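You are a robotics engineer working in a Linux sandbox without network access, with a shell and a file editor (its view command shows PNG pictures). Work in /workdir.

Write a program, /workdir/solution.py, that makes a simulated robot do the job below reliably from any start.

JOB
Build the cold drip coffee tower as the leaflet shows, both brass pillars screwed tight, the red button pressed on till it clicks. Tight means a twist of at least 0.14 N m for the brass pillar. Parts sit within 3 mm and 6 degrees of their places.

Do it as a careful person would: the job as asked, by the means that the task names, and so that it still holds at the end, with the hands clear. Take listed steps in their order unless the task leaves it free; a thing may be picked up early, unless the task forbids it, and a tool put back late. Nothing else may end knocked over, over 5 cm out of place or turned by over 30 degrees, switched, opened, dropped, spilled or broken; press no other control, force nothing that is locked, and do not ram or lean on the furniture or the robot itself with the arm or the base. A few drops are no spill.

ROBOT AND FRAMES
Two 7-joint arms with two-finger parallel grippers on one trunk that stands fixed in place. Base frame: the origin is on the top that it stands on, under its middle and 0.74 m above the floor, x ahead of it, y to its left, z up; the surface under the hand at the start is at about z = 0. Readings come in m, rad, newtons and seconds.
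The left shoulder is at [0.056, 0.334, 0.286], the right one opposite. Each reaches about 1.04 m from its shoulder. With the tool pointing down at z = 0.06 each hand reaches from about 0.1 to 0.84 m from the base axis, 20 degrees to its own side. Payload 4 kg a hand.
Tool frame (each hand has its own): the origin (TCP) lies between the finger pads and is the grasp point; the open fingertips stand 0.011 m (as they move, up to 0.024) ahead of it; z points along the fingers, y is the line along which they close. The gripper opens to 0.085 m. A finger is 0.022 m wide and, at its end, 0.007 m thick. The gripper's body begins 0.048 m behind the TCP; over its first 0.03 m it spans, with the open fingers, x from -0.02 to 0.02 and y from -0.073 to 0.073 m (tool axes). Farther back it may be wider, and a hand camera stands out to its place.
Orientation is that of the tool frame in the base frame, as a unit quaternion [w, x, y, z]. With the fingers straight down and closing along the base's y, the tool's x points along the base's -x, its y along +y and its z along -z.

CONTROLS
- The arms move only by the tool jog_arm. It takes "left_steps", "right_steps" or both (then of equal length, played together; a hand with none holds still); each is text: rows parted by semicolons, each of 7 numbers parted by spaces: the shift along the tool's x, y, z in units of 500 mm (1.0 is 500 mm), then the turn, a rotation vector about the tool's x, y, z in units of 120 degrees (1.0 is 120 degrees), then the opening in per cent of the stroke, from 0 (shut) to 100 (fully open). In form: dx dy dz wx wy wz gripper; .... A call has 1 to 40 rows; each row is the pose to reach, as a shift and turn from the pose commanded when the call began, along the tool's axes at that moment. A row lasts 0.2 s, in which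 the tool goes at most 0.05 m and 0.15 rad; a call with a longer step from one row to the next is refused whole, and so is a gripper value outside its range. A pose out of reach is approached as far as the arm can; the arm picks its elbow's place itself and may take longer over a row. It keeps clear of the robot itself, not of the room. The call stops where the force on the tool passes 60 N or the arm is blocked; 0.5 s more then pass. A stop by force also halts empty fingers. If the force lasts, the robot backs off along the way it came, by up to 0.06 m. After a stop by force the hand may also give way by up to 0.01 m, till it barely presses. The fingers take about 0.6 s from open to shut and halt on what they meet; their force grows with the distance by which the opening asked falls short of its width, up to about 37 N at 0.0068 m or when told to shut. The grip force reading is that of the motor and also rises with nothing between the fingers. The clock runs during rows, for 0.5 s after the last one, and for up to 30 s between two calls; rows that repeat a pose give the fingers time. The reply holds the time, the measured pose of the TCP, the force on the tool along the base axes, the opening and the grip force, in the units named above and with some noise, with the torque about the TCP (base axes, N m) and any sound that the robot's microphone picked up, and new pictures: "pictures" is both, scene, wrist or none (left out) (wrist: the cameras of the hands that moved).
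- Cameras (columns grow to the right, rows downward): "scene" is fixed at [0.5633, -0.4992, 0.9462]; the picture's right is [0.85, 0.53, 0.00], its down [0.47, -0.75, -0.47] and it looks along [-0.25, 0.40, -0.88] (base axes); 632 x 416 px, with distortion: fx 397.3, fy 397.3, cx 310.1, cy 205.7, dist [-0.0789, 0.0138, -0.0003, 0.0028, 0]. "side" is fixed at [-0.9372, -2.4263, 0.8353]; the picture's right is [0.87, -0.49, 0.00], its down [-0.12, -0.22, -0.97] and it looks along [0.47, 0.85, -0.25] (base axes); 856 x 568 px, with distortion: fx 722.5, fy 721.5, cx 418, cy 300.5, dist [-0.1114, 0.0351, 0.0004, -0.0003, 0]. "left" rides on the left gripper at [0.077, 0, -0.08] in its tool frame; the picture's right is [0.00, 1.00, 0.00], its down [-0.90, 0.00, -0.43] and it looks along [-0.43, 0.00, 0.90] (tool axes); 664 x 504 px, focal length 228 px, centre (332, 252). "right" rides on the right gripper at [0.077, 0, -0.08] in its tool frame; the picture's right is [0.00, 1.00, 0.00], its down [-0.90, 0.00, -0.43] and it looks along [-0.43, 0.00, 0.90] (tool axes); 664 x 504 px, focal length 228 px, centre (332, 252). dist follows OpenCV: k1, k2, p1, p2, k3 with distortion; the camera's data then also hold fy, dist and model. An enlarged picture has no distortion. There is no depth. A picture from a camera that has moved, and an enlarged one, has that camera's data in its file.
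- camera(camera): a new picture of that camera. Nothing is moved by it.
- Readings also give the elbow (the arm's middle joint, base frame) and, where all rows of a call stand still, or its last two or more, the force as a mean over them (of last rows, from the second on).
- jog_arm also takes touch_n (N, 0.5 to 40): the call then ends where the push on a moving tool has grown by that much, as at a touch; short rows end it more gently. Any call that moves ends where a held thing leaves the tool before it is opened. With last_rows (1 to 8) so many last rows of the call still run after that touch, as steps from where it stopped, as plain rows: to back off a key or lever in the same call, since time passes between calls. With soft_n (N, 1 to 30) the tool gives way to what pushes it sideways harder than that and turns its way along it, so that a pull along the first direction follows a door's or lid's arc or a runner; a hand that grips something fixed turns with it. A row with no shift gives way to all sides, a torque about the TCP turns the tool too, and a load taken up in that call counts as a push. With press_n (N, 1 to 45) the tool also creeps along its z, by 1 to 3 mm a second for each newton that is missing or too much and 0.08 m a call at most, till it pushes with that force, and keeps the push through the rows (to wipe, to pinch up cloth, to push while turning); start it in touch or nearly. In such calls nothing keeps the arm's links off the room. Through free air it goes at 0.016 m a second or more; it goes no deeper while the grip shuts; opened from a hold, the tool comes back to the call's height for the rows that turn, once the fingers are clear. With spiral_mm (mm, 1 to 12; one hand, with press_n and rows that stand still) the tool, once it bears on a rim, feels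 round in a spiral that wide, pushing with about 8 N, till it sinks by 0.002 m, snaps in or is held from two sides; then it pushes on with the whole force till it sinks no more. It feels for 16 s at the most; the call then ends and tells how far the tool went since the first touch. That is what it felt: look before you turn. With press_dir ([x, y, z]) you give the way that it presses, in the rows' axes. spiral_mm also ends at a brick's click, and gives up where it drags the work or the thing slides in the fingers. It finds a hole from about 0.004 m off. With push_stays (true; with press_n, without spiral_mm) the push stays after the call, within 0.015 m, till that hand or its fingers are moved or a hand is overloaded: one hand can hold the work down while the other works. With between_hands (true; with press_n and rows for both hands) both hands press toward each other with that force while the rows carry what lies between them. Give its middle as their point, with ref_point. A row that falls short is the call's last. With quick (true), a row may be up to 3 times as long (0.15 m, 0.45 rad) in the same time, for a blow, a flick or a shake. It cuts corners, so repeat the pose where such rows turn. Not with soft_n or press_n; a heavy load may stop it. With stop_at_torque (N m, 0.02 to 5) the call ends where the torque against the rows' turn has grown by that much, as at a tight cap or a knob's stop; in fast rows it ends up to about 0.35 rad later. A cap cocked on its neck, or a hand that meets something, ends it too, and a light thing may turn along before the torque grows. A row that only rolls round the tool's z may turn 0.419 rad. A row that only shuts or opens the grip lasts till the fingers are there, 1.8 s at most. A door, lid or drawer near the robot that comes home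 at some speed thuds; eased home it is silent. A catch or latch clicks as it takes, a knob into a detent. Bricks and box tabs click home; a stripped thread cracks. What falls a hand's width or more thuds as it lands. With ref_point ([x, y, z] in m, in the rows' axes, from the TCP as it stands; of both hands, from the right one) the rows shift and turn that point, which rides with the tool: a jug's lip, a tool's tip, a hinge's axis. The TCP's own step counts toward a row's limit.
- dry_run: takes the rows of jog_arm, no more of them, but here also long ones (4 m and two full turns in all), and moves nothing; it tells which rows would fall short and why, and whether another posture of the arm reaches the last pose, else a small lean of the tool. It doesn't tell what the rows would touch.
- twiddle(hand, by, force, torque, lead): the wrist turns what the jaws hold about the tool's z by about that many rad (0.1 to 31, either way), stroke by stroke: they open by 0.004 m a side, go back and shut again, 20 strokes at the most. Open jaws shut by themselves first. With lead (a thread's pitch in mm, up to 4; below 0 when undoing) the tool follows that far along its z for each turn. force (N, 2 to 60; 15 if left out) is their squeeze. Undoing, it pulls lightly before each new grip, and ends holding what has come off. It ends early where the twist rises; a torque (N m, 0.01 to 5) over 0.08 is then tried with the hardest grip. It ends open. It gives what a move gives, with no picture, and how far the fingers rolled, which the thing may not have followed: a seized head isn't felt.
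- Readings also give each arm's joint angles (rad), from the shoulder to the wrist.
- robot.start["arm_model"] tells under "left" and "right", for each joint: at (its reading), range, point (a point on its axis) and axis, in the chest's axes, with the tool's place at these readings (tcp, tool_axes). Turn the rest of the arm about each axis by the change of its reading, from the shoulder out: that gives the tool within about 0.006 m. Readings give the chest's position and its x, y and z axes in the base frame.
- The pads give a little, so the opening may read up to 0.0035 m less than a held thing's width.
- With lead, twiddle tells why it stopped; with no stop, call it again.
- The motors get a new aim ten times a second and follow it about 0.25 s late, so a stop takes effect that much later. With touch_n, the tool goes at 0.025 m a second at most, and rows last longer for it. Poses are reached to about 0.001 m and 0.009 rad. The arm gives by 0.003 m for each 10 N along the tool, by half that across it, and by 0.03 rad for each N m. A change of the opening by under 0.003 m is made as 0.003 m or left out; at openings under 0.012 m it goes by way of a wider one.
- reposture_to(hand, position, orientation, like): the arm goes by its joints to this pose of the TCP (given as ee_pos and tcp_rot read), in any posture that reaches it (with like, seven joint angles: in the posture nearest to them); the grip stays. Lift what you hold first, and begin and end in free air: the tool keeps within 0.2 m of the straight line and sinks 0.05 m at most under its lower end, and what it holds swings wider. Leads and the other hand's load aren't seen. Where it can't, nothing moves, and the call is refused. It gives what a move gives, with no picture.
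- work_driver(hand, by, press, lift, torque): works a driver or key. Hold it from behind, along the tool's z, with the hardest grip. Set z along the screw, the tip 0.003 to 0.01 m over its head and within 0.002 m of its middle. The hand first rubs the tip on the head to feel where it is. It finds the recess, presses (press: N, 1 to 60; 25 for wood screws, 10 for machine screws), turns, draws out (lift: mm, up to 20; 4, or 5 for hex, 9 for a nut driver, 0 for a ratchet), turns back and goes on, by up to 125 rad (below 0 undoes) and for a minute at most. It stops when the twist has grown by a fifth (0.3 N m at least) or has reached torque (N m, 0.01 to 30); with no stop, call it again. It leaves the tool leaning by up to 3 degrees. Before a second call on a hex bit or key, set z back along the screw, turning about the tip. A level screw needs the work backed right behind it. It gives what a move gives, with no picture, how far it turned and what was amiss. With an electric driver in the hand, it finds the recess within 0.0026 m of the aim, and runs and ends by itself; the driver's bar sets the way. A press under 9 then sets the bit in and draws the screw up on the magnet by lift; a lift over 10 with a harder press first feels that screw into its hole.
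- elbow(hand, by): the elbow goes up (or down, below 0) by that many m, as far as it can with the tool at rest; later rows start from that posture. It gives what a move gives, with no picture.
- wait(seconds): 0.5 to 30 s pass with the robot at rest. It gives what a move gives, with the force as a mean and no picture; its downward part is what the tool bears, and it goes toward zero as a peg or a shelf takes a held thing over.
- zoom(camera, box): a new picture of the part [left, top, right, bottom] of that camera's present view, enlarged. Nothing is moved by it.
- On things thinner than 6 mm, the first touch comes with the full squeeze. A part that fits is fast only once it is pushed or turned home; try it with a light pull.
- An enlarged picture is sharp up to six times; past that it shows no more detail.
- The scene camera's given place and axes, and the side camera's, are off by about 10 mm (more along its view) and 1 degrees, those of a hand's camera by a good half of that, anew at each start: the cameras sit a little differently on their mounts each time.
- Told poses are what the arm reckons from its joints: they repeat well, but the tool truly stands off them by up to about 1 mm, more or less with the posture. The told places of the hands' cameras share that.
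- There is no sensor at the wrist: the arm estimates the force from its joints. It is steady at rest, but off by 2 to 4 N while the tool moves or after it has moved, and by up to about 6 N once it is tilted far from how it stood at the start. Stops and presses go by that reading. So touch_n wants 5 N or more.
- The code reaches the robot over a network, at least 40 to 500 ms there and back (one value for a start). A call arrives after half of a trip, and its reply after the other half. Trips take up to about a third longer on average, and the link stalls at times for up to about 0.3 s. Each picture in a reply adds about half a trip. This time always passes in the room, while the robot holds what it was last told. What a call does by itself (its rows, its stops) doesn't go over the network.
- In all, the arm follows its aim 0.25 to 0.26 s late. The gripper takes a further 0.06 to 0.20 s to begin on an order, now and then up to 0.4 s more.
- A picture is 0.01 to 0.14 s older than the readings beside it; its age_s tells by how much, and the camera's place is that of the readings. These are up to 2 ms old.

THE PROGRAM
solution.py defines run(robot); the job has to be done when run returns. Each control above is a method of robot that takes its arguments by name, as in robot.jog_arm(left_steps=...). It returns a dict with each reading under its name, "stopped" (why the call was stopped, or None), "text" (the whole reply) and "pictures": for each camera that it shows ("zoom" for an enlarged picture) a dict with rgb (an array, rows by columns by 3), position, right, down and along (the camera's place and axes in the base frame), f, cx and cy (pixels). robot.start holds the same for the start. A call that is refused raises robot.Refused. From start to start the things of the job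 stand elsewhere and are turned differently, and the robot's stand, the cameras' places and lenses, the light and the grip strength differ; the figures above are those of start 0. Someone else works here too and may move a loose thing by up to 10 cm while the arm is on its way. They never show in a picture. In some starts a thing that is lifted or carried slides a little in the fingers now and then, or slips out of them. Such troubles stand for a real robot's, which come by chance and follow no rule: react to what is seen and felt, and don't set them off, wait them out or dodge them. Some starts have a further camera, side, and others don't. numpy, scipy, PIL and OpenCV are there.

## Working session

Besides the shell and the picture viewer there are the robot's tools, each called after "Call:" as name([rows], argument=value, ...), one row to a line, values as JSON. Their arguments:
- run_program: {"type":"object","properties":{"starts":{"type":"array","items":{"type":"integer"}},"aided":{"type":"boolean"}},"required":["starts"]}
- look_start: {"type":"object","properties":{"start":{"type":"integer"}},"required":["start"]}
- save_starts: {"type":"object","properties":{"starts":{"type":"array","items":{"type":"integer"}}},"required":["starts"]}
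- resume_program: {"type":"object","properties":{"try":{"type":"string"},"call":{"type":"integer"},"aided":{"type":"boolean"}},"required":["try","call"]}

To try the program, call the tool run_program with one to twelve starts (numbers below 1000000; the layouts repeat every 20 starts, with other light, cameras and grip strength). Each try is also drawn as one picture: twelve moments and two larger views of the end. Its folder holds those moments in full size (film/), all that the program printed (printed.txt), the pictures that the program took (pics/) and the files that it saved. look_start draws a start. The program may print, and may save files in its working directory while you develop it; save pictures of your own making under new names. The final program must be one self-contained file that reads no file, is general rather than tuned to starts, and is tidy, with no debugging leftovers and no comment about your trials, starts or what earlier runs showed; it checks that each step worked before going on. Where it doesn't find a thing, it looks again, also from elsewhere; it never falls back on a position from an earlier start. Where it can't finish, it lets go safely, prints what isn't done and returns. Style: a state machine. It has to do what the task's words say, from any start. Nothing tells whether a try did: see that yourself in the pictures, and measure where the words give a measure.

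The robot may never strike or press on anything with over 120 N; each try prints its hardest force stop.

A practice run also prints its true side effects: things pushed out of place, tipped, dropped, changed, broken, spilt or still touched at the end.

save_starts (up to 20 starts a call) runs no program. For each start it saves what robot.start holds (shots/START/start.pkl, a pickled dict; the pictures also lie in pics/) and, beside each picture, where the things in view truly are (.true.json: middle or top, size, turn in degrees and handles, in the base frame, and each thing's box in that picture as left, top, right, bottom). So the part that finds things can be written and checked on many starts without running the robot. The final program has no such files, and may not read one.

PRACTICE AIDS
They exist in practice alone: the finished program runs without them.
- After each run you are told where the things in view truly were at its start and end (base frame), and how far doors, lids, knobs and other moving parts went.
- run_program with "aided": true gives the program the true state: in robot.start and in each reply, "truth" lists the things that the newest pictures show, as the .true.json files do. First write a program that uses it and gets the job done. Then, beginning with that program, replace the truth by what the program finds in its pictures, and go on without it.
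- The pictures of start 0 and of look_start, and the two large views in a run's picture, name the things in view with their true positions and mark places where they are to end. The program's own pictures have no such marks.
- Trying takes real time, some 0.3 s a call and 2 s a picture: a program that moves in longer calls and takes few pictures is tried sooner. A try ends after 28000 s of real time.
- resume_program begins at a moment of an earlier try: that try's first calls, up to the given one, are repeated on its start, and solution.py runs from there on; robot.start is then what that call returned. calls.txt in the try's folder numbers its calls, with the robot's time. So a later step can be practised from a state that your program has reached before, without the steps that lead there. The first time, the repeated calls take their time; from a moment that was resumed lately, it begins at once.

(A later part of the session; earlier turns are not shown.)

Call:
run_program(starts=[91,92,93,94,95,96,97,98,99,100])

```text
start 91: the program ran to its end; ended at 1896 s after 762 calls; force stops 0; side effects: none; picture: runs/027_start91/film.png
truly, at the start (base frame, m): drip tower base middle [0.282, 0.089, 0.061], turned -172.0 degrees; cork coaster middle [0.31, 0.21, 0.021], turned -90.0 degrees; glass carafe middle [0.442, -0.006, 0.028], turned 139.0 degrees; carafe collar middle [0.171, -0.065, 0.007], turned -138.0 degrees; walnut deck middle [0.375, 0.37, 0.02], turned -90.0 degrees; walnut deck middle [0.465, 0.37, 0.02], turned -90.0 degrees; pillar finial middle [0.395, 0.25, 0.019], turned -90.0 degrees; pillar finial middle [0.242, 0.311, 0.011], turned 47.0 degrees; amber coffee chamber middle [0.192, -0.301, 0.026], turned -156.0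 degrees; stem filter middle [0.368, -0.166, 0.03], turned 2.0 degrees; drip spreader middle [0.472, -0.11, 0.015], turned -90.0 degrees; drip valve seat middle [0.39, -0.097, 0.028], turned -41.0 degrees; valve rod middle [0.415, -0.337, 0.05], turned -90.0 degrees; blue water tank middle [0.558, -0.378, 0.023], turned -19.0 degrees; tank lid middle [0.48, -0.244, 0.018], turned 101.0 degrees; brass pillar middle [0.47, 0.25, 0.051], turned -90.0 degrees
truly, at the end (base frame, m): drip tower base middle [0.283, 0.089, 0.061], turned -173.0 degrees; cork coaster middle [0.283, 0.09, 0.022], turned -79.0 degrees; glass carafe middle [0.283, 0.091, 0.052], turned -161.0 degrees; carafe collar middle [0.282, 0.091, 0.081], turned -145.0 degrees; walnut deck middle [0.282, 0.089, 0.104], turned -172.0 degrees; walnut deck middle [0.283, 0.089, 0.178], turned -172.0 degrees; pillar finial middle [0.34, 0.097, 0.193], turned -80.0 degrees; pillar finial middle [0.225, 0.082, 0.193], turned 60.0 degrees; amber coffee chamber middle [0.282, 0.089, 0.12], turned -125.0 degrees; stem filter middle [0.281, 0.089, 0.12], turned 65.0 degrees; drip spreader middle [0.282, 0.089, 0.147], turned -29.0 degrees; drip valve seat middle [0.285, 0.089, 0.18], turned 19.0 degrees; valve rod middle [0.286, 0.089, 0.214], turned 77.0 degrees; blue water tank middle [0.285, 0.089, 0.209], turned 86.0 degrees; tank lid middle [0.286, 0.089, 0.236], turned 154.0 degrees; brass pillar middle [0.34, 0.097, 0.151], turned -113.0 degrees
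button, insert: it stays 5 mm above its place
button, insert: it stays 5 mm above its place
button, insert: it stays 5 mm above its place
button, insert: it stays 5 mm above its place
button, insert: it stays 5 mm above its place
button, insert: it stays 5 mm above its place
button, insert: it stays 5 mm above its place
button, insert: it stays 5 mm above its place
button, insert: it stays 5 mm above its place
button, insert: it stays 5 mm above its place
button, insert: it stays 6 mm above its place
Not done: button

start 92: the program ran to its end; ended at 1067 s after 555 calls; force stops 0; side effects: none; picture: runs/027_start92/film.png
truly, at the start (base frame, m): drip tower base middle [0.321, 0.039, 0.061], turned -104.0 degrees; cork coaster middle [0.298, 0.206, 0.021], turned -88.0 degrees; glass carafe middle [0.642, -0.264, 0.028], turned -91.0 degrees; carafe collar middle [0.442, -0.007, 0.007], turned -15.0 degrees; walnut deck middle [0.358, 0.368, 0.02], turned -88.0 degrees; walnut deck middle [0.448, 0.371, 0.02], turned -88.0 degrees; pillar finial middle [0.381, 0.248, 0.019], turned -88.0 degrees; pillar finial middle [0.229, -0.055, 0.011], turned 54.0 degrees; amber coffee chamber middle [0.372, -0.403, 0.026], turned -165.0 degrees; stem filter middle [0.385, -0.165, 0.03], turned -100.0 degrees; drip spreader middle [0.3, -0.105, 0.015], turned 9.0 degrees; drip valve seat middle [0.427, -0.273, 0.028], turned -110.0 degrees; valve rod middle [0.415, -0.337, 0.05], turned -90.0 degrees; blue water tank middle [0.278, -0.368, 0.029], turned -12.0 degrees; tank lid middle [0.173, -0.189, 0.01], turned 7.0 degrees; brass pillar middle [0.456, 0.251, 0.051], turned -88.0 degrees
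truly, at the end (base frame, m): drip tower base middle [0.321, 0.039, 0.061], turned -104.0 degrees; cork coaster middle [0.321, 0.04, 0.022], turned -4.0 degrees; glass carafe middle [0.32, 0.04, 0.052], turned -81.0 degrees; carafe collar middle [0.32, 0.04, 0.081], turned 4.0 degrees; walnut deck middle [0.321, 0.039, 0.104], turned -104.0 degrees; walnut deck middle [0.321, 0.039, 0.178], turned -104.0 degrees; pillar finial middle [0.334, 0.095, 0.193], turned -102.0 degrees; pillar finial middle [0.307, -0.017, 0.193], turned 26.0 degrees; amber coffee chamber middle [0.321, 0.039, 0.12], turned -60.0 degrees; stem filter middle [0.32, 0.039, 0.12], turned -71.0 degrees; drip spreader middle [0.321, 0.039, 0.147], turned 19.0 degrees; drip valve seat middle [0.321, 0.04, 0.18], turned -60.0 degrees; valve rod middle [0.32, 0.04, 0.214], turned -31.0 degrees; blue water tank middle [0.32, 0.04, 0.209], turned 97.0 degrees; tank lid middle [0.32, 0.04, 0.236], turned 57.0 degrees; brass pillar middle [0.334, 0.096, 0.151], turned -130.0 degrees
first finial, set_down: the hand finds no way to put it down
Not done: button

start 93: the program ran to its end; ended at 1058 s after 503 calls; force stops 0; side effects: none; picture: runs/027_start93/film.png
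truly, at the start (base frame, m): drip tower base middle [0.236, 0.11, 0.061], turned -86.0 degrees; cork coaster middle [0.23, 0.272, 0.021], turned -95.0 degrees; glass carafe middle [0.124, -0.021, 0.028], turned -12.0 degrees; carafe collar middle [0.455, -0.256, 0.013], turned -148.0 degrees; walnut deck middle [0.308, 0.426, 0.02], turned -95.0 degrees; walnut deck middle [0.398, 0.418, 0.02], turned -95.0 degrees; pillar finial middle [0.338, 0.31, 0.019], turned -83.0 degrees; pillar finial middle [0.199, 0.343, 0.019], turned -73.0 degrees; amber coffee chamber middle [0.273, -0.063, 0.034], turned 3.0 degrees; stem filter middle [0.345, -0.137, 0.03], turned -90.0 degrees; drip spreader middle [0.164, -0.145, 0.007], turned -26.0 degrees; drip valve seat middle [0.365, 0.043, 0.02], turned 15.0 degrees; valve rod middle [0.365, -0.287, 0.05], turned -90.0 degrees; blue water tank middle [0.203, -0.305, 0.028], turned -173.0 degrees; tank lid middle [0.345, -0.074, 0.018], turned -95.0 degrees; brass pillar middle [0.393, 0.298, 0.051], turned -95.0 degrees
truly, at the end (base frame, m): drip tower base middle [0.236, 0.11, 0.061], turned -86.0 degrees; cork coaster middle [0.236, 0.11, 0.022], turned 154.0 degrees; glass carafe middle [0.235, 0.11, 0.052], turned 58.0 degrees; carafe collar middle [0.236, 0.11, 0.081], turned -91.0 degrees; walnut deck middle [0.236, 0.111, 0.104], turned 94.0 degrees; walnut deck middle [0.236, 0.111, 0.178], turned 94.0 degrees; pillar finial middle [0.24, 0.053, 0.193], turned -142.0 degrees; pillar finial middle [0.231, 0.168, 0.193], turned -83.0 degrees; amber coffee chamber middle [0.235, 0.11, 0.12], turned -27.0 degrees; stem filter middle [0.235, 0.111, 0.12], turned -50.0 degrees; drip spreader middle [0.235,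 0.111, 0.147], turned 6.0 degrees; drip valve seat middle [0.235, 0.11, 0.18], turned 35.0 degrees; blue water tank middle [0.235, 0.109, 0.209], turned -126.0 degrees; tank lid middle [0.235, 0.11, 0.236], turned -80.0 degrees; brass pillar middle [0.232, 0.168, 0.151], turned -121.0 degrees; brass pillar middle [0.24, 0.052, 0.151], turned -131.0 degrees
The tower is built.

start 94: the program ran to its end; ended at 1003 s after 496 calls; force stops 0; side effects: none; picture: runs/027_start94/film.png
truly, at the start (base frame, m): drip tower base middle [0.277, 0.096, 0.061], turned -170.0 degrees; cork coaster middle [0.297, 0.22, 0.021], turned -93.0 degrees; glass carafe middle [0.155, -0.07, 0.028], turned -146.0 degrees; carafe collar middle [0.469, -0.226, 0.015], turned 116.0 degrees; walnut deck middle [0.37, 0.377, 0.02], turned -93.0 degrees; walnut deck middle [0.46, 0.373, 0.02], turned -93.0 degrees; pillar finial middle [0.355, 0.265, 0.019], turned -92.0 degrees; pillar finial middle [0.272, -0.036, 0.011], turned 164.0 degrees; amber coffee chamber middle [0.441, -0.436, 0.026], turned -87.0 degrees; stem filter middle [0.395, -0.187, 0.03], turned -90.0 degrees; drip spreader middle [0.553, -0.224, 0.007], turned -59.0 degrees; drip valve seat middle [0.328, -0.155, 0.028], turned -96.0 degrees; valve rod middle [0.415, -0.337, 0.05], turned -90.0 degrees; blue water tank middle [0.186, -0.169, 0.023], turned 91.0 degrees; tank lid middle [0.382, -0.017, 0.01], turned -132.0 degrees; brass pillar middle [0.459, 0.253, 0.051], turned -93.0 degrees
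truly, at the end (base frame, m): drip tower base middle [0.277, 0.096, 0.061], turned -170.0 degrees; cork coaster middle [0.277, 0.096, 0.022], turned -83.0 degrees; glass carafe middle [0.278, 0.097, 0.052], turned -156.0 degrees; carafe collar middle [0.277, 0.097, 0.081], turned 167.0 degrees; walnut deck middle [0.276, 0.096, 0.104], turned -171.0 degrees; walnut deck middle [0.277, 0.096, 0.178], turned -170.0 degrees; pillar finial middle [0.334, 0.105, 0.193], turned -113.0 degrees; pillar finial middle [0.22, 0.086, 0.193], turned 164.0 degrees; amber coffee chamber middle [0.276, 0.096, 0.12], turned -7.0 degrees; stem filter middle [0.276, 0.096, 0.12], turned -42.0 degrees; drip spreader middle [0.277, 0.096, 0.147], turned -19.0 degrees; drip valve seat middle [0.278, 0.096, 0.18], turned -76.0 degrees; valve rod middle [0.278, 0.095, 0.214], turned -21.0 degrees; blue water tank middle [0.278, 0.096, 0.209], turned 11.0 degrees; tank lid middle [0.278, 0.096, 0.236], turned 159.0 degrees; brass pillar middle [0.334, 0.106, 0.151], turned -115.0 degrees
The tower is built.

start 95: the program ran to its end; ended at 1002 s after 504 calls; force stops 0; side effects: none; picture: runs/027_start95/film.png
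truly, at the start (base frame, m): drip tower base middle [0.32, 0.106, 0.061], turned -95.0 degrees; cork coaster middle [0.31, 0.26, 0.021], turned -90.0 degrees; glass carafe middle [0.495, -0.244, 0.036], turned -54.0 degrees; carafe collar middle [0.327, -0.264, 0.015], turned 65.0 degrees; walnut deck middle [0.375, 0.42, 0.02], turned -90.0 degrees; walnut deck middle [0.465, 0.42, 0.02], turned -90.0 degrees; pillar finial middle [0.419, 0.315, 0.019], turned -5.0 degrees; pillar finial middle [0.68, 0.342, 0.011], turned 24.0 degrees; amber coffee chamber middle [0.445, 0.027, 0.026], turned -101.0 degrees; stem filter middle [0.396, -0.18, 0.03], turned 119.0 degrees; drip spreader middle [0.152, -0.009, 0.007], turned -17.0 degrees; drip valve seat middle [0.432, -0.375, 0.02], turned 173.0 degrees; valve rod middle [0.415, -0.287, 0.05], turned -90.0 degrees; blue water tank middle [0.574, -0.344, 0.023], turned 95.0 degrees; tank lid middle [0.432, -0.089, 0.018], turned -60.0 degrees; brass pillar middle [0.47, 0.3, 0.051], turned -90.0 degrees
truly, at the end (base frame, m): drip tower base middle [0.32, 0.106, 0.061], turned -95.0 degrees; cork coaster middle [0.32, 0.107, 0.022], turned -170.0 degrees; glass carafe middle [0.321, 0.107, 0.052], turned -23.0 degrees; carafe collar middle [0.32, 0.108, 0.081], turned 106.0 degrees; walnut deck middle [0.32, 0.107, 0.104], turned 85.0 degrees; walnut deck middle [0.32, 0.106, 0.178], turned -95.0 degrees; pillar finial middle [0.315, 0.048, 0.193], turned -45.0 degrees; pillar finial middle [0.326, 0.164, 0.193], turned 13.0 degrees; amber coffee chamber middle [0.319, 0.107, 0.12], turned -111.0 degrees; stem filter middle [0.32, 0.108, 0.12], turned 162.0 degrees; drip spreader middle [0.319, 0.108,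 0.147], turned -37.0 degrees; drip valve seat middle [0.321, 0.106, 0.18], turned -116.0 degrees; valve rod middle [0.321, 0.107, 0.214], turned -40.0 degrees; blue water tank middle [0.321, 0.107, 0.209], turned 155.0 degrees; tank lid middle [0.321, 0.107, 0.236], turned -40.0 degrees; brass pillar middle [0.325, 0.164, 0.151], turned -115.0 degrees
The tower is built.

start 96: the program ran to its end; ended at 1081 s after 505 calls; force stops 0; side effects: none; picture: runs/027_start96/film.png
truly, at the start (base frame, m): drip tower base middle [0.296, 0.064, 0.061], turned 90.0 degrees; cork coaster middle [0.31, 0.21, 0.021], turned -90.0 degrees; glass carafe middle [0.209, -0.175, 0.028], turned -34.0 degrees; carafe collar middle [0.56, -0.205, 0.007], turned 105.0 degrees; walnut deck middle [0.375, 0.37, 0.02], turned -90.0 degrees; walnut deck middle [0.465, 0.37, 0.02], turned -90.0 degrees; pillar finial middle [0.395, 0.25, 0.019], turned -90.0 degrees; pillar finial middle [0.395, 0.142, 0.011], turned 160.0 degrees; amber coffee chamber middle [0.184, -0.265, 0.026], turned 88.0 degrees; stem filter middle [0.395, -0.187, 0.03], turned -90.0 degrees; drip spreader middle [0.146, -0.076, 0.007], turned 33.0 degrees; drip valve seat middle [0.53, -0.359, 0.02], turned -122.0 degrees; valve rod middle [0.415, -0.337, 0.05], turned -90.0 degrees; blue water tank middle [0.313, -0.355, 0.031], turned 26.0 degrees; tank lid middle [0.429, -0.002, 0.01], turned 140.0 degrees; brass pillar middle [0.47, 0.25, 0.051], turned -90.0 degrees
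truly, at the end (base frame, m): drip tower base middle [0.296, 0.064, 0.061], turned 90.0 degrees; cork coaster middle [0.297, 0.064, 0.022], turned -80.0 degrees; glass carafe middle [0.297, 0.064, 0.052], turned -106.0 degrees; carafe collar middle [0.296, 0.064, 0.081], turned 143.0 degrees; walnut deck middle [0.296, 0.064, 0.104], turned 90.0 degrees; walnut deck middle [0.296, 0.064, 0.178], turned 90.0 degrees; pillar finial middle [0.296, 0.121, 0.193], turned -120.0 degrees; pillar finial middle [0.297, 0.005, 0.193], turned 139.0 degrees; amber coffee chamber middle [0.296, 0.064, 0.12], turned 141.0 degrees; stem filter middle [0.296, 0.064, 0.12], turned -17.0 degrees; drip spreader middle [0.297, 0.064, 0.147], turned -17.0 degrees; drip valve seat middle [0.295, 0.063, 0.18], turned -42.0 degrees; blue water tank middle [0.295, 0.064, 0.209], turned 108.0 degrees; tank lid middle [0.295, 0.064, 0.236], turned 160.0 degrees; brass pillar middle [0.296, 0.122, 0.151], turned -125.0 degrees; brass pillar middle [0.296, 0.006, 0.151], turned -134.0 degrees
The tower is built.

start 97: the program ran to its end; ended at 909 s after 505 calls; force stops 0; side effects: none; picture: runs/027_start97/film.png
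truly, at the start (base frame, m): drip tower base middle [0.275, 0.06, 0.061], turned 122.0 degrees; cork coaster middle [0.277, 0.229, 0.021], turned -93.0 degrees; glass carafe middle [0.438, -0.026, 0.028], turned -80.0 degrees; carafe collar middle [0.331, -0.138, 0.015], turned -39.0 degrees; walnut deck middle [0.352, 0.385, 0.02], turned -93.0 degrees; walnut deck middle [0.442, 0.38, 0.02], turned -93.0 degrees; pillar finial middle [0.394, 0.264, 0.019], turned -10.0 degrees; pillar finial middle [0.258, 0.398, 0.019], turned 130.0 degrees; amber coffee chamber middle [0.192, -0.291, 0.026], turned 79.0 degrees; stem filter middle [0.395, -0.187, 0.03], turned -90.0 degrees; drip spreader middle [0.46, -0.307, 0.015], turned 5.0 degrees; drip valve seat middle [0.155, -0.386, 0.02], turned -111.0 degrees; valve rod middle [0.415, -0.337, 0.05], turned -90.0 degrees; blue water tank middle [0.534, -0.416, 0.023], turned 122.0 degrees; tank lid middle [0.579, -0.238, 0.01], turned 88.0 degrees; brass pillar middle [0.439, 0.26, 0.051], turned -93.0 degrees
truly, at the end (base frame, m): drip tower base middle [0.274, 0.06, 0.061], turned 122.0 degrees; cork coaster middle [0.275, 0.061, 0.022], turned -74.0 degrees; glass carafe middle [0.275, 0.06, 0.052], turned 9.0 degrees; carafe collar middle [0.275, 0.06, 0.081], turned 9.0 degrees; walnut deck middle [0.274, 0.06, 0.104], turned 122.0 degrees; walnut deck middle [0.275, 0.059, 0.178], turned 122.0 degrees; pillar finial middle [0.305, 0.011, 0.193], turned -61.0 degrees; pillar finial middle [0.244, 0.109, 0.193], turned 10.0 degrees; amber coffee chamber middle [0.274, 0.059, 0.12], turned 89.0 degrees; stem filter middle [0.274, 0.059, 0.12], turned -45.0 degrees; drip spreader middle [0.275, 0.058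, 0.147], turned 105.0 degrees; drip valve seat middle [0.275, 0.059, 0.18], turned 9.0 degrees; valve rod middle [0.275, 0.058, 0.214], turned 10.0 degrees; blue water tank middle [0.275, 0.058, 0.209], turned -128.0 degrees; tank lid middle [0.276, 0.058, 0.236], turned 169.0 degrees; brass pillar middle [0.244, 0.109, 0.151], turned -135.0 degrees
The tower is built.

start 98: the program ran to its end; ended at 931 s after 508 calls; force stops 0; side effects: none; picture: runs/027_start98/film.png
truly, at the start (base frame, m): drip tower base middle [0.3, 0.062, 0.061], turned -47.0 degrees; cork coaster middle [0.304, 0.218, 0.021], turned -86.0 degrees; glass carafe middle [0.203, -0.338, 0.028], turned 137.0 degrees; carafe collar middle [0.309, -0.461, 0.007], turned -172.0 degrees; walnut deck middle [0.359, 0.381, 0.02], turned -86.0 degrees; walnut deck middle [0.449, 0.387, 0.02], turned -86.0 degrees; pillar finial middle [0.387, 0.263, 0.019], turned -86.0 degrees; pillar finial middle [0.538, 0.389, 0.011], turned 122.0 degrees; amber coffee chamber middle [0.125, -0.093, 0.026], turned 156.0 degrees; stem filter middle [0.395, -0.187, 0.03], turned -90.0 degrees; drip spreader middle [0.351, -0.283, 0.015], turned -179.0 degrees; drip valve seat middle [0.473, -0.349, 0.028], turned -176.0 degrees; valve rod middle [0.415, -0.337, 0.05], turned -90.0 degrees; blue water tank middle [0.21, -0.076, 0.023], turned -173.0 degrees; tank lid middle [0.612, -0.216, 0.01], turned 30.0 degrees; brass pillar middle [0.462, 0.268, 0.051], turned -86.0 degrees
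truly, at the end (base frame, m): drip tower base middle [0.3, 0.062, 0.061], turned -47.0 degrees; cork coaster middle [0.3, 0.062, 0.022], turned -36.0 degrees; glass carafe middle [0.299, 0.063, 0.052], turned 177.0 degrees; carafe collar middle [0.3, 0.063, 0.081], turned -142.0 degrees; walnut deck middle [0.3, 0.061, 0.104], turned 133.0 degrees; walnut deck middle [0.3, 0.061, 0.178], turned 133.0 degrees; pillar finial middle [0.34, 0.02, 0.193], turned -97.0 degrees; pillar finial middle [0.26, 0.104, 0.193], turned 72.0 degrees; amber coffee chamber middle [0.299, 0.061, 0.12], turned 116.0 degrees; stem filter middle [0.3, 0.061, 0.12], turned -60.0 degrees; drip spreader middle [0.298, 0.062, 0.147], turned -169.0 degrees; drip valve seat middle [0.299, 0.061, 0.18], turned -115.0 degrees; valve rod middle [0.299, 0.062, 0.214], turned -30.0 degrees; blue water tank middle [0.299, 0.062, 0.209], turned 167.0 degrees; tank lid middle [0.299, 0.062, 0.236], turned 70.0 degrees; brass pillar middle [0.26, 0.104, 0.151], turned -129.0 degrees
The tower is built.

start 99: the program ran to its end; ended at 962 s after 497 calls; force stops 0; side effects: none; picture: runs/027_start99/film.png
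truly, at the start (base frame, m): drip tower base middle [0.279, 0.048, 0.061], turned -97.0 degrees; cork coaster middle [0.265, 0.225, 0.021], turned -98.0 degrees; glass carafe middle [0.371, -0.101, 0.036], turned 11.0 degrees; carafe collar middle [0.49, -0.221, 0.015], turned 61.0 degrees; walnut deck middle [0.351, 0.374, 0.02], turned -98.0 degrees; walnut deck middle [0.44, 0.362, 0.02], turned -98.0 degrees; pillar finial middle [0.387, 0.255, 0.019], turned -132.0 degrees; pillar finial middle [0.184, -0.085, 0.011], turned 19.0 degrees; amber coffee chamber middle [0.186, -0.277, 0.026], turned 72.0 degrees; stem filter middle [0.419, -0.192, 0.03], turned 169.0 degrees; drip spreader middle [0.62, -0.221, 0.007], turned -39.0 degrees; drip valve seat middle [0.099, -0.067, 0.02], turned -81.0 degrees; valve rod middle [0.415, -0.337, 0.05], turned -90.0 degrees; blue water tank middle [0.319, -0.28, 0.031], turned 115.0 degrees; tank lid middle [0.3, -0.379, 0.015], turned 2.0 degrees; brass pillar middle [0.429, 0.242, 0.051], turned -98.0 degrees
truly, at the end (base frame, m): drip tower base middle [0.279, 0.048, 0.061], turned -97.0 degrees; cork coaster middle [0.28, 0.049, 0.022], turned -98.0 degrees; glass carafe middle [0.28, 0.05, 0.052], turned -8.0 degrees; carafe collar middle [0.28, 0.051, 0.081], turned 92.0 degrees; walnut deck middle [0.279, 0.049, 0.104], turned 83.0 degrees; walnut deck middle [0.28, 0.049, 0.178], turned 84.0 degrees; pillar finial middle [0.286, 0.106, 0.193], turned -153.0 degrees; pillar finial middle [0.273, -0.009, 0.193], turned -20.0 degrees; amber coffee chamber middle [0.28, 0.049, 0.12], turned 112.0 degrees; stem filter middle [0.28, 0.049, 0.12], turned 165.0 degrees; drip spreader middle [0.279, 0.049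, 0.147], turned 1.0 degrees; drip valve seat middle [0.279, 0.05, 0.18], turned -101.0 degrees; valve rod middle [0.279, 0.05, 0.214], turned -30.0 degrees; blue water tank middle [0.279, 0.05, 0.209], turned 165.0 degrees; tank lid middle [0.278, 0.051, 0.236], turned 110.0 degrees; brass pillar middle [0.286, 0.106, 0.151], turned -133.0 degrees
The tower is built.

start 100: the program ran to its end; ended at 985 s after 501 calls; force stops 0; side effects: none; picture: runs/027_start100/film.png
truly, at the start (base frame, m): drip tower base middle [0.299, 0.06, 0.061], turned -89.0 degrees; cork coaster middle [0.288, 0.214, 0.021], turned -93.0 degrees; glass carafe middle [0.324, -0.148, 0.036], turned 165.0 degrees; carafe collar middle [0.322, -0.285, 0.015], turned -98.0 degrees; walnut deck middle [0.362, 0.37, 0.02], turned -93.0 degrees; walnut deck middle [0.452, 0.364, 0.02], turned -93.0 degrees; pillar finial middle [0.383, 0.263, 0.019], turned 13.0 degrees; pillar finial middle [0.389, 0.095, 0.011], turned 179.0 degrees; amber coffee chamber middle [0.2, -0.204, 0.026], turned 171.0 degrees; stem filter middle [0.401, -0.239, 0.03], turned -169.0 degrees; drip spreader middle [0.452, -0.006, 0.007], turned -125.0 degrees; drip valve seat middle [0.564, -0.327, 0.02], turned 154.0 degrees; valve rod middle [0.415, -0.337, 0.05], turned -90.0 degrees; blue water tank middle [0.21, -0.325, 0.023], turned -58.0 degrees; tank lid middle [0.163, -0.103, 0.01], turned 24.0 degrees; brass pillar middle [0.45, 0.244, 0.051], turned -93.0 degrees
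truly, at the end (base frame, m): drip tower base middle [0.298, 0.06, 0.061], turned -89.0 degrees; cork coaster middle [0.299, 0.06, 0.022], turned -83.0 degrees; glass carafe middle [0.299, 0.061, 0.052], turned 155.0 degrees; carafe collar middle [0.3, 0.062, 0.081], turned -38.0 degrees; walnut deck middle [0.298, 0.06, 0.104], turned 91.0 degrees; walnut deck middle [0.298, 0.059, 0.178], turned 91.0 degrees; pillar finial middle [0.297, 0.118, 0.193], turned -27.0 degrees; pillar finial middle [0.299, 0.002, 0.193], turned 159.0 degrees; amber coffee chamber middle [0.299, 0.059, 0.12], turned -129.0 degrees; stem filter middle [0.298, 0.059, 0.12], turned -163.0 degrees; drip spreader middle [0.299, 0.059, 0.147], turned -124.0 degrees; drip valve seat middle [0.299, 0.06, 0.18], turned -156.0 degrees; valve rod middle [0.299, 0.06, 0.214], turned -39.0 degrees; blue water tank middle [0.298, 0.061, 0.209], turned -28.0 degrees; tank lid middle [0.299, 0.061, 0.236], turned -14.0 degrees; brass pillar middle [0.297, 0.118, 0.151], turned -127.0 degrees
The tower is built.
```

```bash
cd /workdir; awk '/approach button/{f=1} f' runs/027_start92/log.txt | cut -c1-260 | head -90
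```

```text
== approach button left #477 t967.0 real2375 cpu116 mb304
  plan right yaw -90 open 40 q [-0.11  0.64 -0.42  1.54  0.13  0.97  1.27]
locate button right #479 t978.2 real2389 cpu117 mb304
  fit#481 refind button[ 553.2 -192.7    0. ] lean[0. 0.] d[-0.2 -0.2  0. ] tool-d[-0.2 -0.2 -0. ] ev[0.72]
  near 0.72 button[ 553.2 -192.7    0. ] lean[0. 0.]
pick button right #481 t978.2 real2393 cpu117 mb304
  fit#483 measure_part button[ 553.4 -193.     0. ] lean[0. 0.] d[ 0.2 -0.2  0. ] tool-d[-0.2  0.2 -0. ] ev[0.18]
  grip 39.6
== approach button right #483 t980.4 real2398 cpu117 mb304
  plan right yaw -90 open 40 q [-0.12  0.64 -0.43  1.55  0.14  0.97  1.27]
locate button right #484 t983.7 real2402 cpu118 mb304
  fit#486 refind button[ 553.3 -192.7   -0. ] lean[0. 0.] d[ 0.1  0.  -0. ] tool-d[0.  0.1 0. ] ev[0.72]
  near 0.72 button[ 553.3 -192.7   -0. ] lean[0. 0.]
pick button right #486 t983.7 real2406 cpu118 mb304
  fit#488 measure_part button[ 553.2 -192.7   -0. ] lean[0. 0.] d[-0.1 -0.  -0. ] tool-d[-0.  -0.1 -0. ] ev[0.17]
  grip 39.6
== approach button right #488 t986.0 real2410 cpu118 mb304
  plan right yaw -90 open 40 q [-0.12  0.64 -0.43  1.55  0.14  0.97  1.26]
locate button right #489 t989.1 real2414 cpu119 mb304
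  fit#491 refind button[ 553.4 -192.7   -0. ] lean[0. 0.] d[ 0.1 -0.  -0. ] tool-d[-0.   0.1  0. ] ev[0.73]
  near 0.73 button[ 553.4 -192.7   -0. ] lean[0. 0.]
pick button right #491 t989.1 real2418 cpu119 mb304
  fit#493 measure_part button[ 553.1 -192.8    0. ] lean[0. 0.] d[-0.3 -0.1  0. ] tool-d[-0.1 -0.3 -0. ] ev[0.16]
  grip 39.6
== approach button right #493 t991.2 real2422 cpu119 mb304
  plan right yaw -90 open 40 q [-0.12  0.64 -0.44  1.54  0.14  0.97  1.25]
locate button right #494 t994.5 real2427 cpu120 mb304
  fit#496 refind button[ 553.2 -192.5   -0. ] lean[0. 0.] d[-0.2  0.2 -0. ] tool-d[ 0.2 -0.2  0. ] ev[0.73]
  near 0.73 button[ 553.2 -192.5   -0. ] lean[0. 0.]
pick button right #496 t994.5 real2430 cpu120 mb304
  fit#498 measure_part button[ 553.2 -192.7    0. ] lean[0. 0.] d[ 0.1 -0.2  0. ] tool-d[-0.2  0.1 -0. ] ev[0.17]
  grip 39.6
== approach button right #498 t996.6 real2434 cpu120 mb304
  plan right yaw -90 open 40 q [-0.12  0.65 -0.45  1.54  0.15  0.97  1.25]
locate button right #499 t999.9 real2439 cpu121 mb304
  fit#501 refind button[ 553.3 -192.7   -0. ] lean[0. 0.] d[ 0.2 -0.1 -0. ] tool-d[-0.1  0.2 -0. ] ev[0.73]
  near 0.73 button[ 553.3 -192.6    0. ] lean[0. 0.]
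pick button right #501 t999.9 real2443 cpu121 mb304
  fit#503 measure_part button[ 553.3 -192.8    0. ] lean[0. 0.] d[-0.  -0.2  0. ] tool-d[-0.2 -0.  -0. ] ev[0.14]
  grip 39.6
== approach button right #503 t1002.1 real2447 cpu121 mb304
  plan right yaw -90 open 40 q [-0.11  0.64 -0.42  1.55  0.14  0.97  1.26]
locate button right #504 t1005.2 real2452 cpu122 mb304
  fit#506 refind button[ 553.1 -192.7   -0. ] lean[0. 0.] d[-0.2 -0.  -0. ] tool-d[-0.  -0.2 -0. ] ev[0.72]
  near 0.72 button[ 553.1 -192.7   -0. ] lean[0. 0.]
pick button right #506 t1005.2 real2456 cpu122 mb304
  fit#508 measure_part button[ 553.  -192.9    0. ] lean[0. 0.] d[-0.1 -0.3  0. ] tool-d[-0.2 -0.1 -0.1] ev[0.15]
  grip 39.6
== approach button right #508 t1007.4 real2460 cpu122 mb304
  plan right yaw -90 open 40 q [-0.12  0.64 -0.43  1.55  0.14  0.97  1.26]
locate button right #509 t1010.5 real2465 cpu123 mb304
  fit#511 refind button[ 553.2 -192.7   -0. ] lean[0. 0.] d[ 0. -0. -0.] tool-d[-0.  0. -0.] ev[0.72]
  near 0.72 button[ 553.2 -192.7   -0. ] lean[0. 0.]
pick button right #511 t1010.5 real2469 cpu123 mb304
  fit#513 measure_part button[ 553.2 -193.     0. ] lean[0. 0.] d[-0.  -0.3  0. ] tool-d[-0.3 -0.  -0.1] ev[0.17]
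  grip 39.6
== approach button right #513 t1012.7 real2472 cpu123 mb304
  plan right yaw -90 open 40 q [-0.12  0.64 -0.44  1.54  0.15  0.97  1.25]
locate button right #514 t1016.0 real2478 cpu124 mb304
  fit#516 refind button[ 553.3 -192.7   -0. ] lean[0. 0.] d[ 0.1 -0.  -0. ] tool-d[-0.   0.1  0. ] ev[0.73]
  near 0.73 button[ 553.3 -192.7   -0. ] lean[0. 0.]
pick button right #516 t1016.0 real2481 cpu124 mb304
  fit#518 measure_part button[ 553.2 -193.     0. ] lean[0. 0.] d[-0.1 -0.3  0. ] tool-d[-0.3 -0.1 -0.1] ev[0.22]
  grip 39.6
== approach button right #518 t1018.2 real2485 cpu125 mb304
  plan right yaw -90 open 40 q [-0.1   0.64 -0.41  1.55  0.13  0.97  1.26]
locate button right #519 t1021.3 real2490 cpu125 mb304
  fit#521 refind button[ 553.4 -192.6   -0. ] lean[0. 0.] d[ 0.1  0.2 -0. ] tool-d[0.1 0.  0. ] ev[0.7]
  near 0.70 button[ 553.3 -192.6   -0. ] lean[0. 0.]
pick button right #521 t1021.3 real2494 cpu126 mb304
  fit#523 measure_part button[ 553.2 -193.1    0. ] lean[0. 0.] d[-0.2 -0.5  0. ] tool-d[-0.5 -0.2 -0.1] ev[0.18]
  grip 39.6
== approach button right #523 t1023.5 real2498 cpu126 mb304
  plan right yaw -90 open 40 q [-0.11  0.64 -0.43  1.54  0.14  0.98  1.26]
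locate button right #524 t1026.7 real2503 cpu127 mb304
  fit#526 refind button[ 553.3 -192.7   -0. ] lean[0. 0.] d[-0.1 -0.1 -0. ] tool-d[-0.1 -0.1 -0. ] ev[0.7]
  near 0.70 button[ 553.3 -192.7    0. ] lean[0. 0.]
pick button right #526 t1026.7 real2506 cpu127 mb304
  fit#528 measure_part button[ 553.3 -192.8    0. ] lean[0. 0.] d[-0.  -0.2  0. ] tool-d[-0.2 -0.  -0. ] ev[0.12]
  grip 39.6
== approach button right #528 t1028.9 real2510 cpu127 mb304
  plan right yaw -90 open 40 q [-0.12  0.64 -0.43  1.55  0.14  0.97  1.26]
locate button right #529 t1032.0 real2514 cpu128 mb304
  fit#531 refind button[ 553.1 -192.7   -0. ] lean[0. 0.] d[-0.2 -0.  -0. ] tool-d[-0.  -0.2  0. ] ev[0.74]
  near 0.74 button[ 553.1 -192.7   -0. ] lean[0. 0.]
pick button right #531 t1032.0 real2518 cpu128 mb304
  fit#533 measure_part button[ 553.  -192.9    0. ] lean[0. 0.] d[-0.1 -0.3  0. ] tool-d[-0.3 -0.1 -0.1] ev[0.18]
  grip 39.6
== approach button right #533 t1034.3 real2522 cpu128 mb304
  plan right yaw -90 open 40 q [-0.12  0.64 -0.44  1.55  0.15  0.97  1.25]
```

```bash
cd /workdir; awk '/approach seat/{f=1} f' runs/027_start91/log.txt | cut -c1-260 | head -150
```

```text
== approach seat left #364 t893.1 real2215 cpu94 mb302
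  #366 t902.9 elbow {'hand': 'left', 'by': 0.028256273726199987} p[283.8 318.8 237. ] F[0.4, 0.4, 1.2] w85.1 g0.0 
  plan right yaw 140 open 44 q [-1.99 -0.53 -2.28  1.86 -0.49  0.97 -0.78]
locate seat right #367 t906.8 real2234 cpu95 mb302
  fit#369 refind seat[389.9 -96.5   8. ] lean[0. 0.] d[ 0.3  0.1 -0. ] tool-d[ 0.2 -0.3  0. ] ev[0.76]
  near 0.76 seat[389.9 -96.5   8. ] lean[0. 0.]
pick seat right #369 t906.8 real2239 cpu95 mb302
  fit#371 measure_part seat[390.  -96.7   8. ] lean[0. 0.] d[ 0.1 -0.1 -0. ] tool-d[0.2 0.  0. ] ev[0.77]
  #373 t913.9 jog_arm {'touch_n': 12} p[390.1 -96.7  60.2] F[-0.2, -0.5, 0.3] w43.1 g0.0 
  grip 19.3
carry seat right #375 t917.2 real2255 cpu95 mb302
  load#376 seat[390.3 -96.5  47.6] lean[-0.  0.] tool-d[-0. -0. -0.] 0.1:[0.65] -0.5:[0.65] -7.1:[0.21]
  yaw -160 q [-1.56 -0.36 -2.48  1.52 -0.23  1.33 -0.55] grip 19.3
align seat right #377 t922.1 real2269 cpu96 mb302
  load#378 seat[226.4  68.2 239.8] lean[ 0.1 -0. ] tool-d[-0.  0. -0.] 0.7:[0.54] 0.5:[0.54] -6.1:[0.2]
  fit#379 track_tower deck[282.9  90.1 174.2] lean[0. 0.] yaw 7.7 d[-0.5  0.2 -0.1] tool-d[-0.4 -0.4  0.1] ev[0.7]
  fit#380 measure_mate deck[282.9  90.1 174.2] lean[0. 0.] yaw 7.7 d[-0. -0. -0.] tool-d[-0.  0.  0.] ev[0.74]
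  #382 t929.0 jog_arm {'touch_n': 7.0} p[283.3  89.9 242.7] F[0.4, 1.1, 0.6] w19.3 g25.1 
  fit#384 side_view deck[283.2  90.1 173.9] lean[0. 0.] yaw 7.7 d[ 0.3  0.  -0.3] tool-d[0.3 0.1 0.3] ev[0.62]
  load#384 seat[283.2  90.3 190.9] lean[ 0.1 -0.1] tool-d[ 0.2 -0.2 -0.7] 0.7:[0.44, 0.6] 0.7:[0.44, 0.6] 0.8:[0.44, 0.6] 0.7:[0.44, 0.6] -8.0:[0.13, 0.11]
insert seat right #384 t929.0 real2297 cpu97 mb302
  #385 t932.2 jog_arm {'touch_n': 12} p[283.1  89.8 237.6] F[-0.4, 1.1, 1.2] w19.3 g24.7 
  #386 t936.6 jog_arm {'touch_n': 7.0} p[283.1  90.3 212.1] F[-0.2, 1.9, 1.0] w19.3 g24.7 stopped in row 15 (right hand): TOUCH
  RESULT seat off [0.4 0.3 0.3]
release seat right #386 t936.6 real2315 cpu97 mb302
verify seat right #388 t939.3 real2323 cpu97 mb302
  fit#391 side_view deck[283.3  90.1 174. ] lean[0. 0.] yaw 7.7 d[ 0.3  0.  -0.2] tool-d[0.3 0.1 0.2] ev[0.55]
  fit#391 inspect seat[283.   90.6 159.9] lean[0.1 0.1] d[ 0.1  0.5 -0.1] tool-d[ 0.2 -0.5  0.1] ev[0.83, 0.4]
== approach rod right #391 t941.1 real2331 cpu97 mb302
  plan right yaw 160 open 29 q [-2.53 -0.46 -2.2   2.02 -0.47  0.9   0.24]
locate rod right #392 t947.8 real2340 cpu98 mb302
  fit#394 refind stand[ 415.4 -336.8    8. ] lean[0. 0.] d[ 1.1  0.1 -0. ] tool-d[ 1.  -0.4  0. ] ev[0.55]
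  near 0.50 stand[ 418.5 -337.7    8.1] lean[0. 0.]
pick rod right #394 t947.8 real2345 cpu98 mb302
  fit#396 measure_part stand[ 415.3 -336.6    8.1] lean[0. 0.] d[-0.1  0.2  0.1] tool-d[-0.2 -0.1 -0.1] ev[0.6]
  #398 t956.1 jog_arm {'touch_n': 12} p[ 414.8 -336.5   71.5] F[-0.1, 1.5, 1.4] w28.8 g0.1 
  grip 5.3
carry rod right #400 t959.4 real2364 cpu98 mb302
  load#401 rod[ 415.5 -336.4   48.7] lean[-0.  -0.1] tool-d[-0.  0.  0.] -0.1:[0.49]
  yaw -100 q [-1.75 -0.3  -2.58  1.48 -0.16  1.41  0.57] grip 5.3
align rod right #402 t965.5 real2377 cpu98 mb302
  load#403 rod[273.3  31.  261.6] lean[0.1 0. ] tool-d[0. 0. 0.] 0.2:[0.29]
  fit#404 track_tower deck[282.5  90.  174.2] lean[0. 0.] yaw 7.6 d[-0.4 -0.1 -0. ] tool-d[-0.2 -0.4  0. ] ev[0.56]
  fit#405 measure_mate seat[282.7  90.4 160. ] lean[0. 0.] d[ 0.1 -0.1  0. ] tool-d[-0.1  0.1 -0. ] ev[0.77]
  #408 t973.8 jog_arm {'touch_n': 7.0} p[282.9  89.8 271.5] F[-0.1, 1.2, 0.5] w5.3 g30.8 
  fit#410 side_view deck[283.2  90.  173.9] lean[0. 0.] yaw 7.6 d[ 0.7  0.  -0.3] tool-d[0.1 0.7 0.3] ev[0.57]
  load#410 rod[282.6  90.3 208.2] lean[0.1 0.1] tool-d[-0.1 -0.4 -0.5] 0.5:[0.43, 0.32] 0.5:[0.44, 0.32] 1.8:[0.39, 0.23]
insert rod right #410 t973.8 real2406 cpu99 mb302
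  #411 t976.8 jog_arm {'touch_n': 12} p[282.6  89.6 266.6] F[0.8, 1.1, 0.3] w5.3 g31.3 
  #412 t981.4 jog_arm {'touch_n': 7.0} p[283.2  90.  235.1] F[-1.5, -0.5, 6.2] w5.3 g31.1 
  RESULT rod off [0.1 0.2 0.4]
release rod right #412 t981.4 real2421 cpu99 mb302
verify rod right #414 t985.9 real2433 cpu99 mb302
  fit#417 side_view deck[283.3  90.  173.9] lean[0. 0.] yaw 7.6 d[ 0.7  0.  -0.2] tool-d[0.2 0.7 0.2] ev[0.6]
  fit#417 inspect rod[282.7  90.  171.3] lean[0.1 0. ] d[-0.  -0.3 -0.1] tool-d[-0.3  0.   0.1] ev[0.55, 0.29]
== approach tank right #417 t987.7 real2440 cpu99 mb302
  plan right yaw -150 open 82 q [-2.82 -0.71 -2.34  1.53 -0.55  1.13  1.12]
locate tank right #418 t995.0 real2449 cpu100 mb302
  fit#420 refind tank[ 558.  -377.3   -0. ] lean[0. 0.] d[ 0.3  0.3 -0. ] tool-d[ 0.5 -0.1  0. ] ev[0.79]
  near 0.79 tank[ 558.  -377.3   -0.1] lean[0. 0.]
pick tank right #420 t995.0 real2455 cpu100 mb302
  fit#422 measure_part tank[ 558.1 -377.3   -0. ] lean[0. 0.] d[ 0.1  0.1 -0. ] tool-d[ 0.1 -0.   0. ] ev[0.79]
  #424 t1003.2 jog_arm {'touch_n': 12} p[ 557.9 -377.5   37.1] F[-0.2, 0.6, 0.9] w82.0 g0.0 
  grip 58.0
carry tank right #426 t1006.9 real2474 cpu100 mb302
  load#427 tank[ 557.6 -377.    39.9] lean[-0.   0.1] tool-d[ 0.  0. -0.] -0.6:[0.7] -1.4:[0.7] -5.8:[0.29] -17.0:[0.21] -24.3:[0.2]
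  yaw -50 q [-1.87 -0.38 -2.59  1.33 -0.2   1.48  1.53] grip 58.0
align tank right #428 t1013.3 real2490 cpu100 mb302
  load#429 tank[320.9  43.6 297.5] lean[-0.3 -0. ] tool-d[ 0.  0. -0.] -0.3:[0.57] -1.0:[0.59] -9.9:[0.15] -15.9:[0.15] -22.8:[0.13]
  fit#430 track_tower deck[282.7  90.2 174.2] lean[0. 0.] yaw 7.6 d[ 0.1  0.2 -0. ] tool-d[0.1 0.2 0. ] ev[0.55]
  fit#431 measure_mate seat[282.8  90.7 159.9] lean[0. 0.] d[ 0.1 -0.   0. ] tool-d[-0.1  0.1 -0. ] ev[0.74]
  #433 t1021.8 jog_arm {'touch_n': 7.0} p[283.2  90.  245.3] F[-2.7, -0.2, 1.2] w58.0 g26.6 
  fit#435 side_view deck[283.3  90.1 174. ] lean[0. 0.] yaw 7.6 d[ 0.6 -0.1 -0.1] tool-d[-0.5  0.4  0.1] ev[0.56]
  load#435 tank[282.7  90.3 208.4] lean[0.  0.1] tool-d[ 0.3 -0.1 -0.6] 0.6:[0.6, 0.37] 0.6:[0.6, 0.37] 0.9:[0.55, 0.35] 0.6:[0.6, 0.37] -8.2:[0.17, 0.07] -21.1:[0.3, 0.06] -23.0:[0.29, 0.06]
insert tank right #435 t1021.8 real2521 cpu101 mb302
  #436 t1026.0 jog_arm {'touch_n': 12} p[282.3  91.1 240.4] F[-0.7, 0.0, 0.4] w58.0 g26.3 
  #437 t1027.1 jog_arm {'touch_n': 12} p[282.5  91.  240.3] F[-0.7, 0.0, 0.4] w58.0 g26.6 
  #438 t1028.3 jog_arm {'touch_n': 12} p[283.4  90.  240.2] F[-0.6, 1.0, -0.3] w58.0 g26.7 
  #439 t1031.7 jog_arm {'touch_n': 7.0} p[283.2  90.9 223.4] F[-0.6, 0.5, 2.2] w58.0 g27.0 stopped in row 11 (right hand): TOUCH
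  RESULT tank off [-0.1  0.5  0.3]
release tank right #439 t1031.7 real2542 cpu101 mb302
verify tank right #441 t1035.2 real2551 cpu101 mb302
  fit#444 side_view deck[283.2  90.1 174. ] lean[0. 0.] yaw 7.6 d[ 0.6 -0.1 -0.1] tool-d[-0.5  0.4  0.1] ev[0.53]
  fit#444 inspect tank[283.   90.8 185.9] lean[0.  0.3] d[ 0.2  0.1 -0.2] tool-d[-0.   0.2  0.2] ev[0.75, 0.61]
== approach lid right #444 t1036.6 real2558 cpu101 mb302
  plan right yaw -80 open 44 q [-2.49 -0.56 -2.39  1.78 -0.45  0.98  2.03]
locate lid right #446 t1044.6 real2568 cpu102 mb302
  fit#448 refind lid[ 479.8 -243.3    8. ] lean[0. 0.] d[ 0.6  0.5 -0. ] tool-d[0.4 0.7 0. ] ev[0.72]
  near 0.72 lid[ 479.8 -243.3    7.9] lean[0. 0.]
pick lid right #448 t1044.6 real2573 cpu102 mb302
  fit#450 measure_part lid[ 479.4 -242.8    7.9] lean[0. 0.] d[-0.4  0.4 -0.1] tool-d[ 0.5 -0.3  0.1] ev[0.66]
  #455 t1055.5 jog_arm {'touch_n': 12} p[ 479.5 -242.6   43.5] F[0.5, 0.5, 1.3] w43.7 g0.0 
  grip 19.3
carry lid right #457 t1058.8 real2597 cpu103 mb302
  load#458 lid[ 480.  -243.    47.3] lean[-0.  0.] tool-d[-0. -0. -0.] 0.0:[0.47] -0.7:[0.48]
  yaw 0 q [-1.92 -0.51 -2.61  1.16 -0.26  1.53  2.4 ] grip 19.3
align lid right #459 t1064.5 real2612 cpu103 mb302
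  load#460 lid[343.7  89.4 292.1] lean[-0.1 -0.2] tool-d[-0. -0. -0.] 0.2:[0.45] -0.4:[0.5]
  fit#461 track_tower deck[282.8  90.1 174.1] lean[0. 0.] yaw 7.7 d[ 0.1 -0.1 -0.1] tool-d[-0.1 -0.1  0.1] ev[0.46]
  fit#462 measure_mate tank[283.  91. 186.] lean[0. 0.] d[-0.1  0.3 -0. ] tool-d[0.1 0.3 0.1] ev[0.78]
  fit#463 measure_mate rod[282.9  90.6 171.4] lean[0.1 0. ] d[-0.   0.5 -0. ] tool-d[0.1 0.5 0. ] ev[0.78]
  #465 t1072.3 jog_arm {'touch_n': 7.0} p[282.5  90.4 294.6] F[1.0, 0.8, 0.8] w19.3 g26.5 
  fit#467 side_view deck[283.   89.9 173.9] lean[0. 0.] yaw 7.7 d[ 0.2 -0.2 -0.2] tool-d[-0.2 -0.2  0.2] ev[0.56]
  load#467 lid[283.1  90.6 259.2] lean[ 0.  -0.3] tool-d[-0.3  0.1 -1.1] 1.1:[0.49, 0.66] 1.1:[0.49, 0.66] 1.1:[0.49, 0.65] 1.0:[0.5, 0.66]
insert lid right #467 t1072.3 real2642 cpu104 mb302
  #468 t1075.5 jog_arm {'touch_n': 12} p[282.9  90.5 288.6] F[1.5, 0.5, -0.2] w19.3 g26.8 
  #469 t1077.7 jog_arm {'touch_n': 7.0} p[282.9  90.8 277.3] F[1.7, 0.5, 1.4] w19.3 g26.6 
  #471 t1082.2 jog_arm {'touch_n': 7.0} p[282.1  91.  261.6] F[0.5, 1.7, 1.4] w19.3 g26.4 stopped in row 8 (right hand): TOUCH
  RESULT lid off [-0.3 -0.1  1.2]
release lid right #471 t1082.2 real2666 cpu104 mb302
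verify lid right #473 t1085.2 real2676 cpu104 mb302
  fit#476 side_view deck[283.   89.9 173.9] lean[0. 0.] yaw 7.7 d[ 0.2 -0.2 -0.2] tool-d[-0.2 -0.2  0.2] ev[0.55]
  fit#476 inspect lid[282.5  90.9 224.9] lean[0.2 0.5] d[-0.5 -0.2 -0.2] tool-d[ 0.5 -0.2  0.2] ev[0.71, 0.5]
== approach button right #476 t1087.0 real2683 cpu104 mb302
  plan right yaw -90 open 40 q [-2.56 -0.37 -2.02  2.18 -0.45  0.84  2.39]
locate button right #477 t1094.6 real2694 cpu105 mb302
  fit#479 refind button[ 345.9 -397.1    0. ] lean[0. 0.] d[ 0.3 -0.3  0. ] tool-d[-0.3  0.3 -0. ] ev[0.68]
  near 0.68 button[ 345.9 -397.     0.1] lean[0. 0.]
pick button right #479 t1094.6 real2698 cpu105 mb302
  fit#481 measure_part button[ 345.9 -397.7    0.1] lean[0. 0.] d[ 0.  -0.6  0.1] tool-d[-0.6  0.  -0.1] ev[0.61]
  #483 t1101.8 jog_arm {'touch_n': 12} p[ 346.1 -397.3   28.3] F[0.6, -0.8, 1.9] w39.5 g0.2 
  grip 15.7
carry button right #485 t1104.9 real2715 cpu105 mb302
  load#486 button[ 345.9 -398.    41.3] lean[ 0. -0.] tool-d[ 0. -0.  0.] -0.5:[0.32] -1.4:[0.34] -7.7:[0.25]
  yaw 0 q [-1.87 -0.53 -2.51  1.18 -0.31  1.52  2.44] grip 15.7
align button right #487 t1111.2 real2733 cpu106 mb302
  load#488 button[344.3  89.2 291.4] lean[0.  0.2] tool-d[0. 0. 0.] -0.1:[0.29] -0.8:[0.29] -7.0:[0.24]
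  fit#489 track_tower deck[282.5  90.  174. ] lean[0. 0.] yaw 7.7 d[-0.3 -0.1 -0.1] tool-d[ 0.3 -0.1  0.1] ev[0.48]
  fit#490 measure_mate rod[282.6  90.5 171.3] lean[0.1 0. ] d[-0.   0.5 -0. ] tool-d[0.  0.5 0. ] ev[0.81]
  #493 t1119.1 jog_arm {'touch_n': 7.0} p[282.4  90.8 292.4] F[-1.0, 0.1, 1.8] w15.7 g24.5 
  fit#495 side_view deck[283.   89.8 173.9] lean[0. 0.] yaw 7.7 d[ 0.5 -0.2 -0.1] tool-d[-0.5 -0.2  0.1] ev[0.54]
  load#495 button[282.6  90.9 264.9] lean[-0.2 -0.2] tool-d[ 0.3 -0.1 -0.5] 0.5:[0.27, 0.2] 0.5:[0.27, 0.2] 5.3:[0.23, 0.0] 0.3:[0.28, 0.2] -10.8:[0.22, 0.02]
insert button right #495 t1119.1 real2763 cpu106 mb302
  #496 t1122.1 jog_arm {'touch_n': 12} p[282.6  91.1 286.8] F[-1.4, 1.1, 2.0] w15.7 g24.4 
  #497 t1124.2 jog_arm {'touch_n': 7.0} p[283.   91.3 284.6] F[0.3, 1.1, 2.0] w15.7 g24.3 stopped in row 5 (right hand): TOUCH
  load#498 button[283.   91.2 257.1] lean[0.1 0.2] tool-d[-0. -0. -0.] -0.1:[0.31] -0.8:[0.31] -13.2:[0.17]
  #499 t1142.6 jog_arm {'press_n': 10, 'spiral_mm': 3, 'press_dir': [-0.003368487871610463, -0.0022028847062827614, 0.9999919002614119]} p[283.   88.1 284.3] F[-0.1, 0.7, 6.7] w15.7 g24.3 the right tool went since the first touch: [0.0001, -0.0033, 0.0]
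  #500 t1144.4 jog_arm {'touch_n': 7.0} p[283.3  88.1 284.4] F[-0.7, 1.0, 2.1] w15.7 g24.3 stopped in row 4 (right hand): TOUCH
  load#501 button[283.2  88.1 256.9] lean[0.3 0.1] tool-d[0. 0. 0.] -0.0:[0.29] -0.9:[0.26] -7.6:[0.13]
  #502 t1162.9 jog_arm {'press_n': 10, 'spiral_mm': 3, 'press_dir': [-0.0040557201553097924, -0.007971449969953076, 0.9999600027598097]} p[285.6  88.9 284.2] F[-1.1, 0.6, 6.2] w15.7 g24.0 the right tool went since the first touch: [0.0025, -0.0003, 0.0]
  !! Trouble it stays 5 mm above its place
recover button right #502 t1162.9 real3044 cpu107 mb302
carry button right #503 t1164.7 real3052 cpu107 mb302
  load#504 button[285.2  88.8 291.8] lean[ 0.2 -0. ] tool-d[0. 0. 0.] 0.2:[0.27] -0.4:[0.27] -6.8:[0.24]
  yaw 1 q [-1.8  -0.56 -2.38  1.18 -0.38  1.54  2.51] grip 15.7
align button right #505 t1167.6 real3060 cpu107 mb302
  load#506 button[342.9  91.1 288.4] lean[0.1 0.1] tool-d[-0. -0. -0.] 0.2:[0.29] -0.4:[0.3] -6.7:[0.26]
  fit#507 track_tower deck[282.7  90.1 174. ] lean[0. 0.] yaw 7.6 d[0.3 0.1 0. ] tool-d[-0.3  0.1 -0. ] ev[0.43]
  fit#508 measure_mate rod[285.4  90.6 171.3] lean[0.1 0. ] d[2.5 0.5 0. ] tool-d[-2.5  0.4 -0. ] ev[0.89]
  #511 t1174.8 jog_arm {'touch_n': 7.0} p[285.4  90.7 291. ] F[0.1, -0.1, 1.1] w15.7 g24.0 
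```

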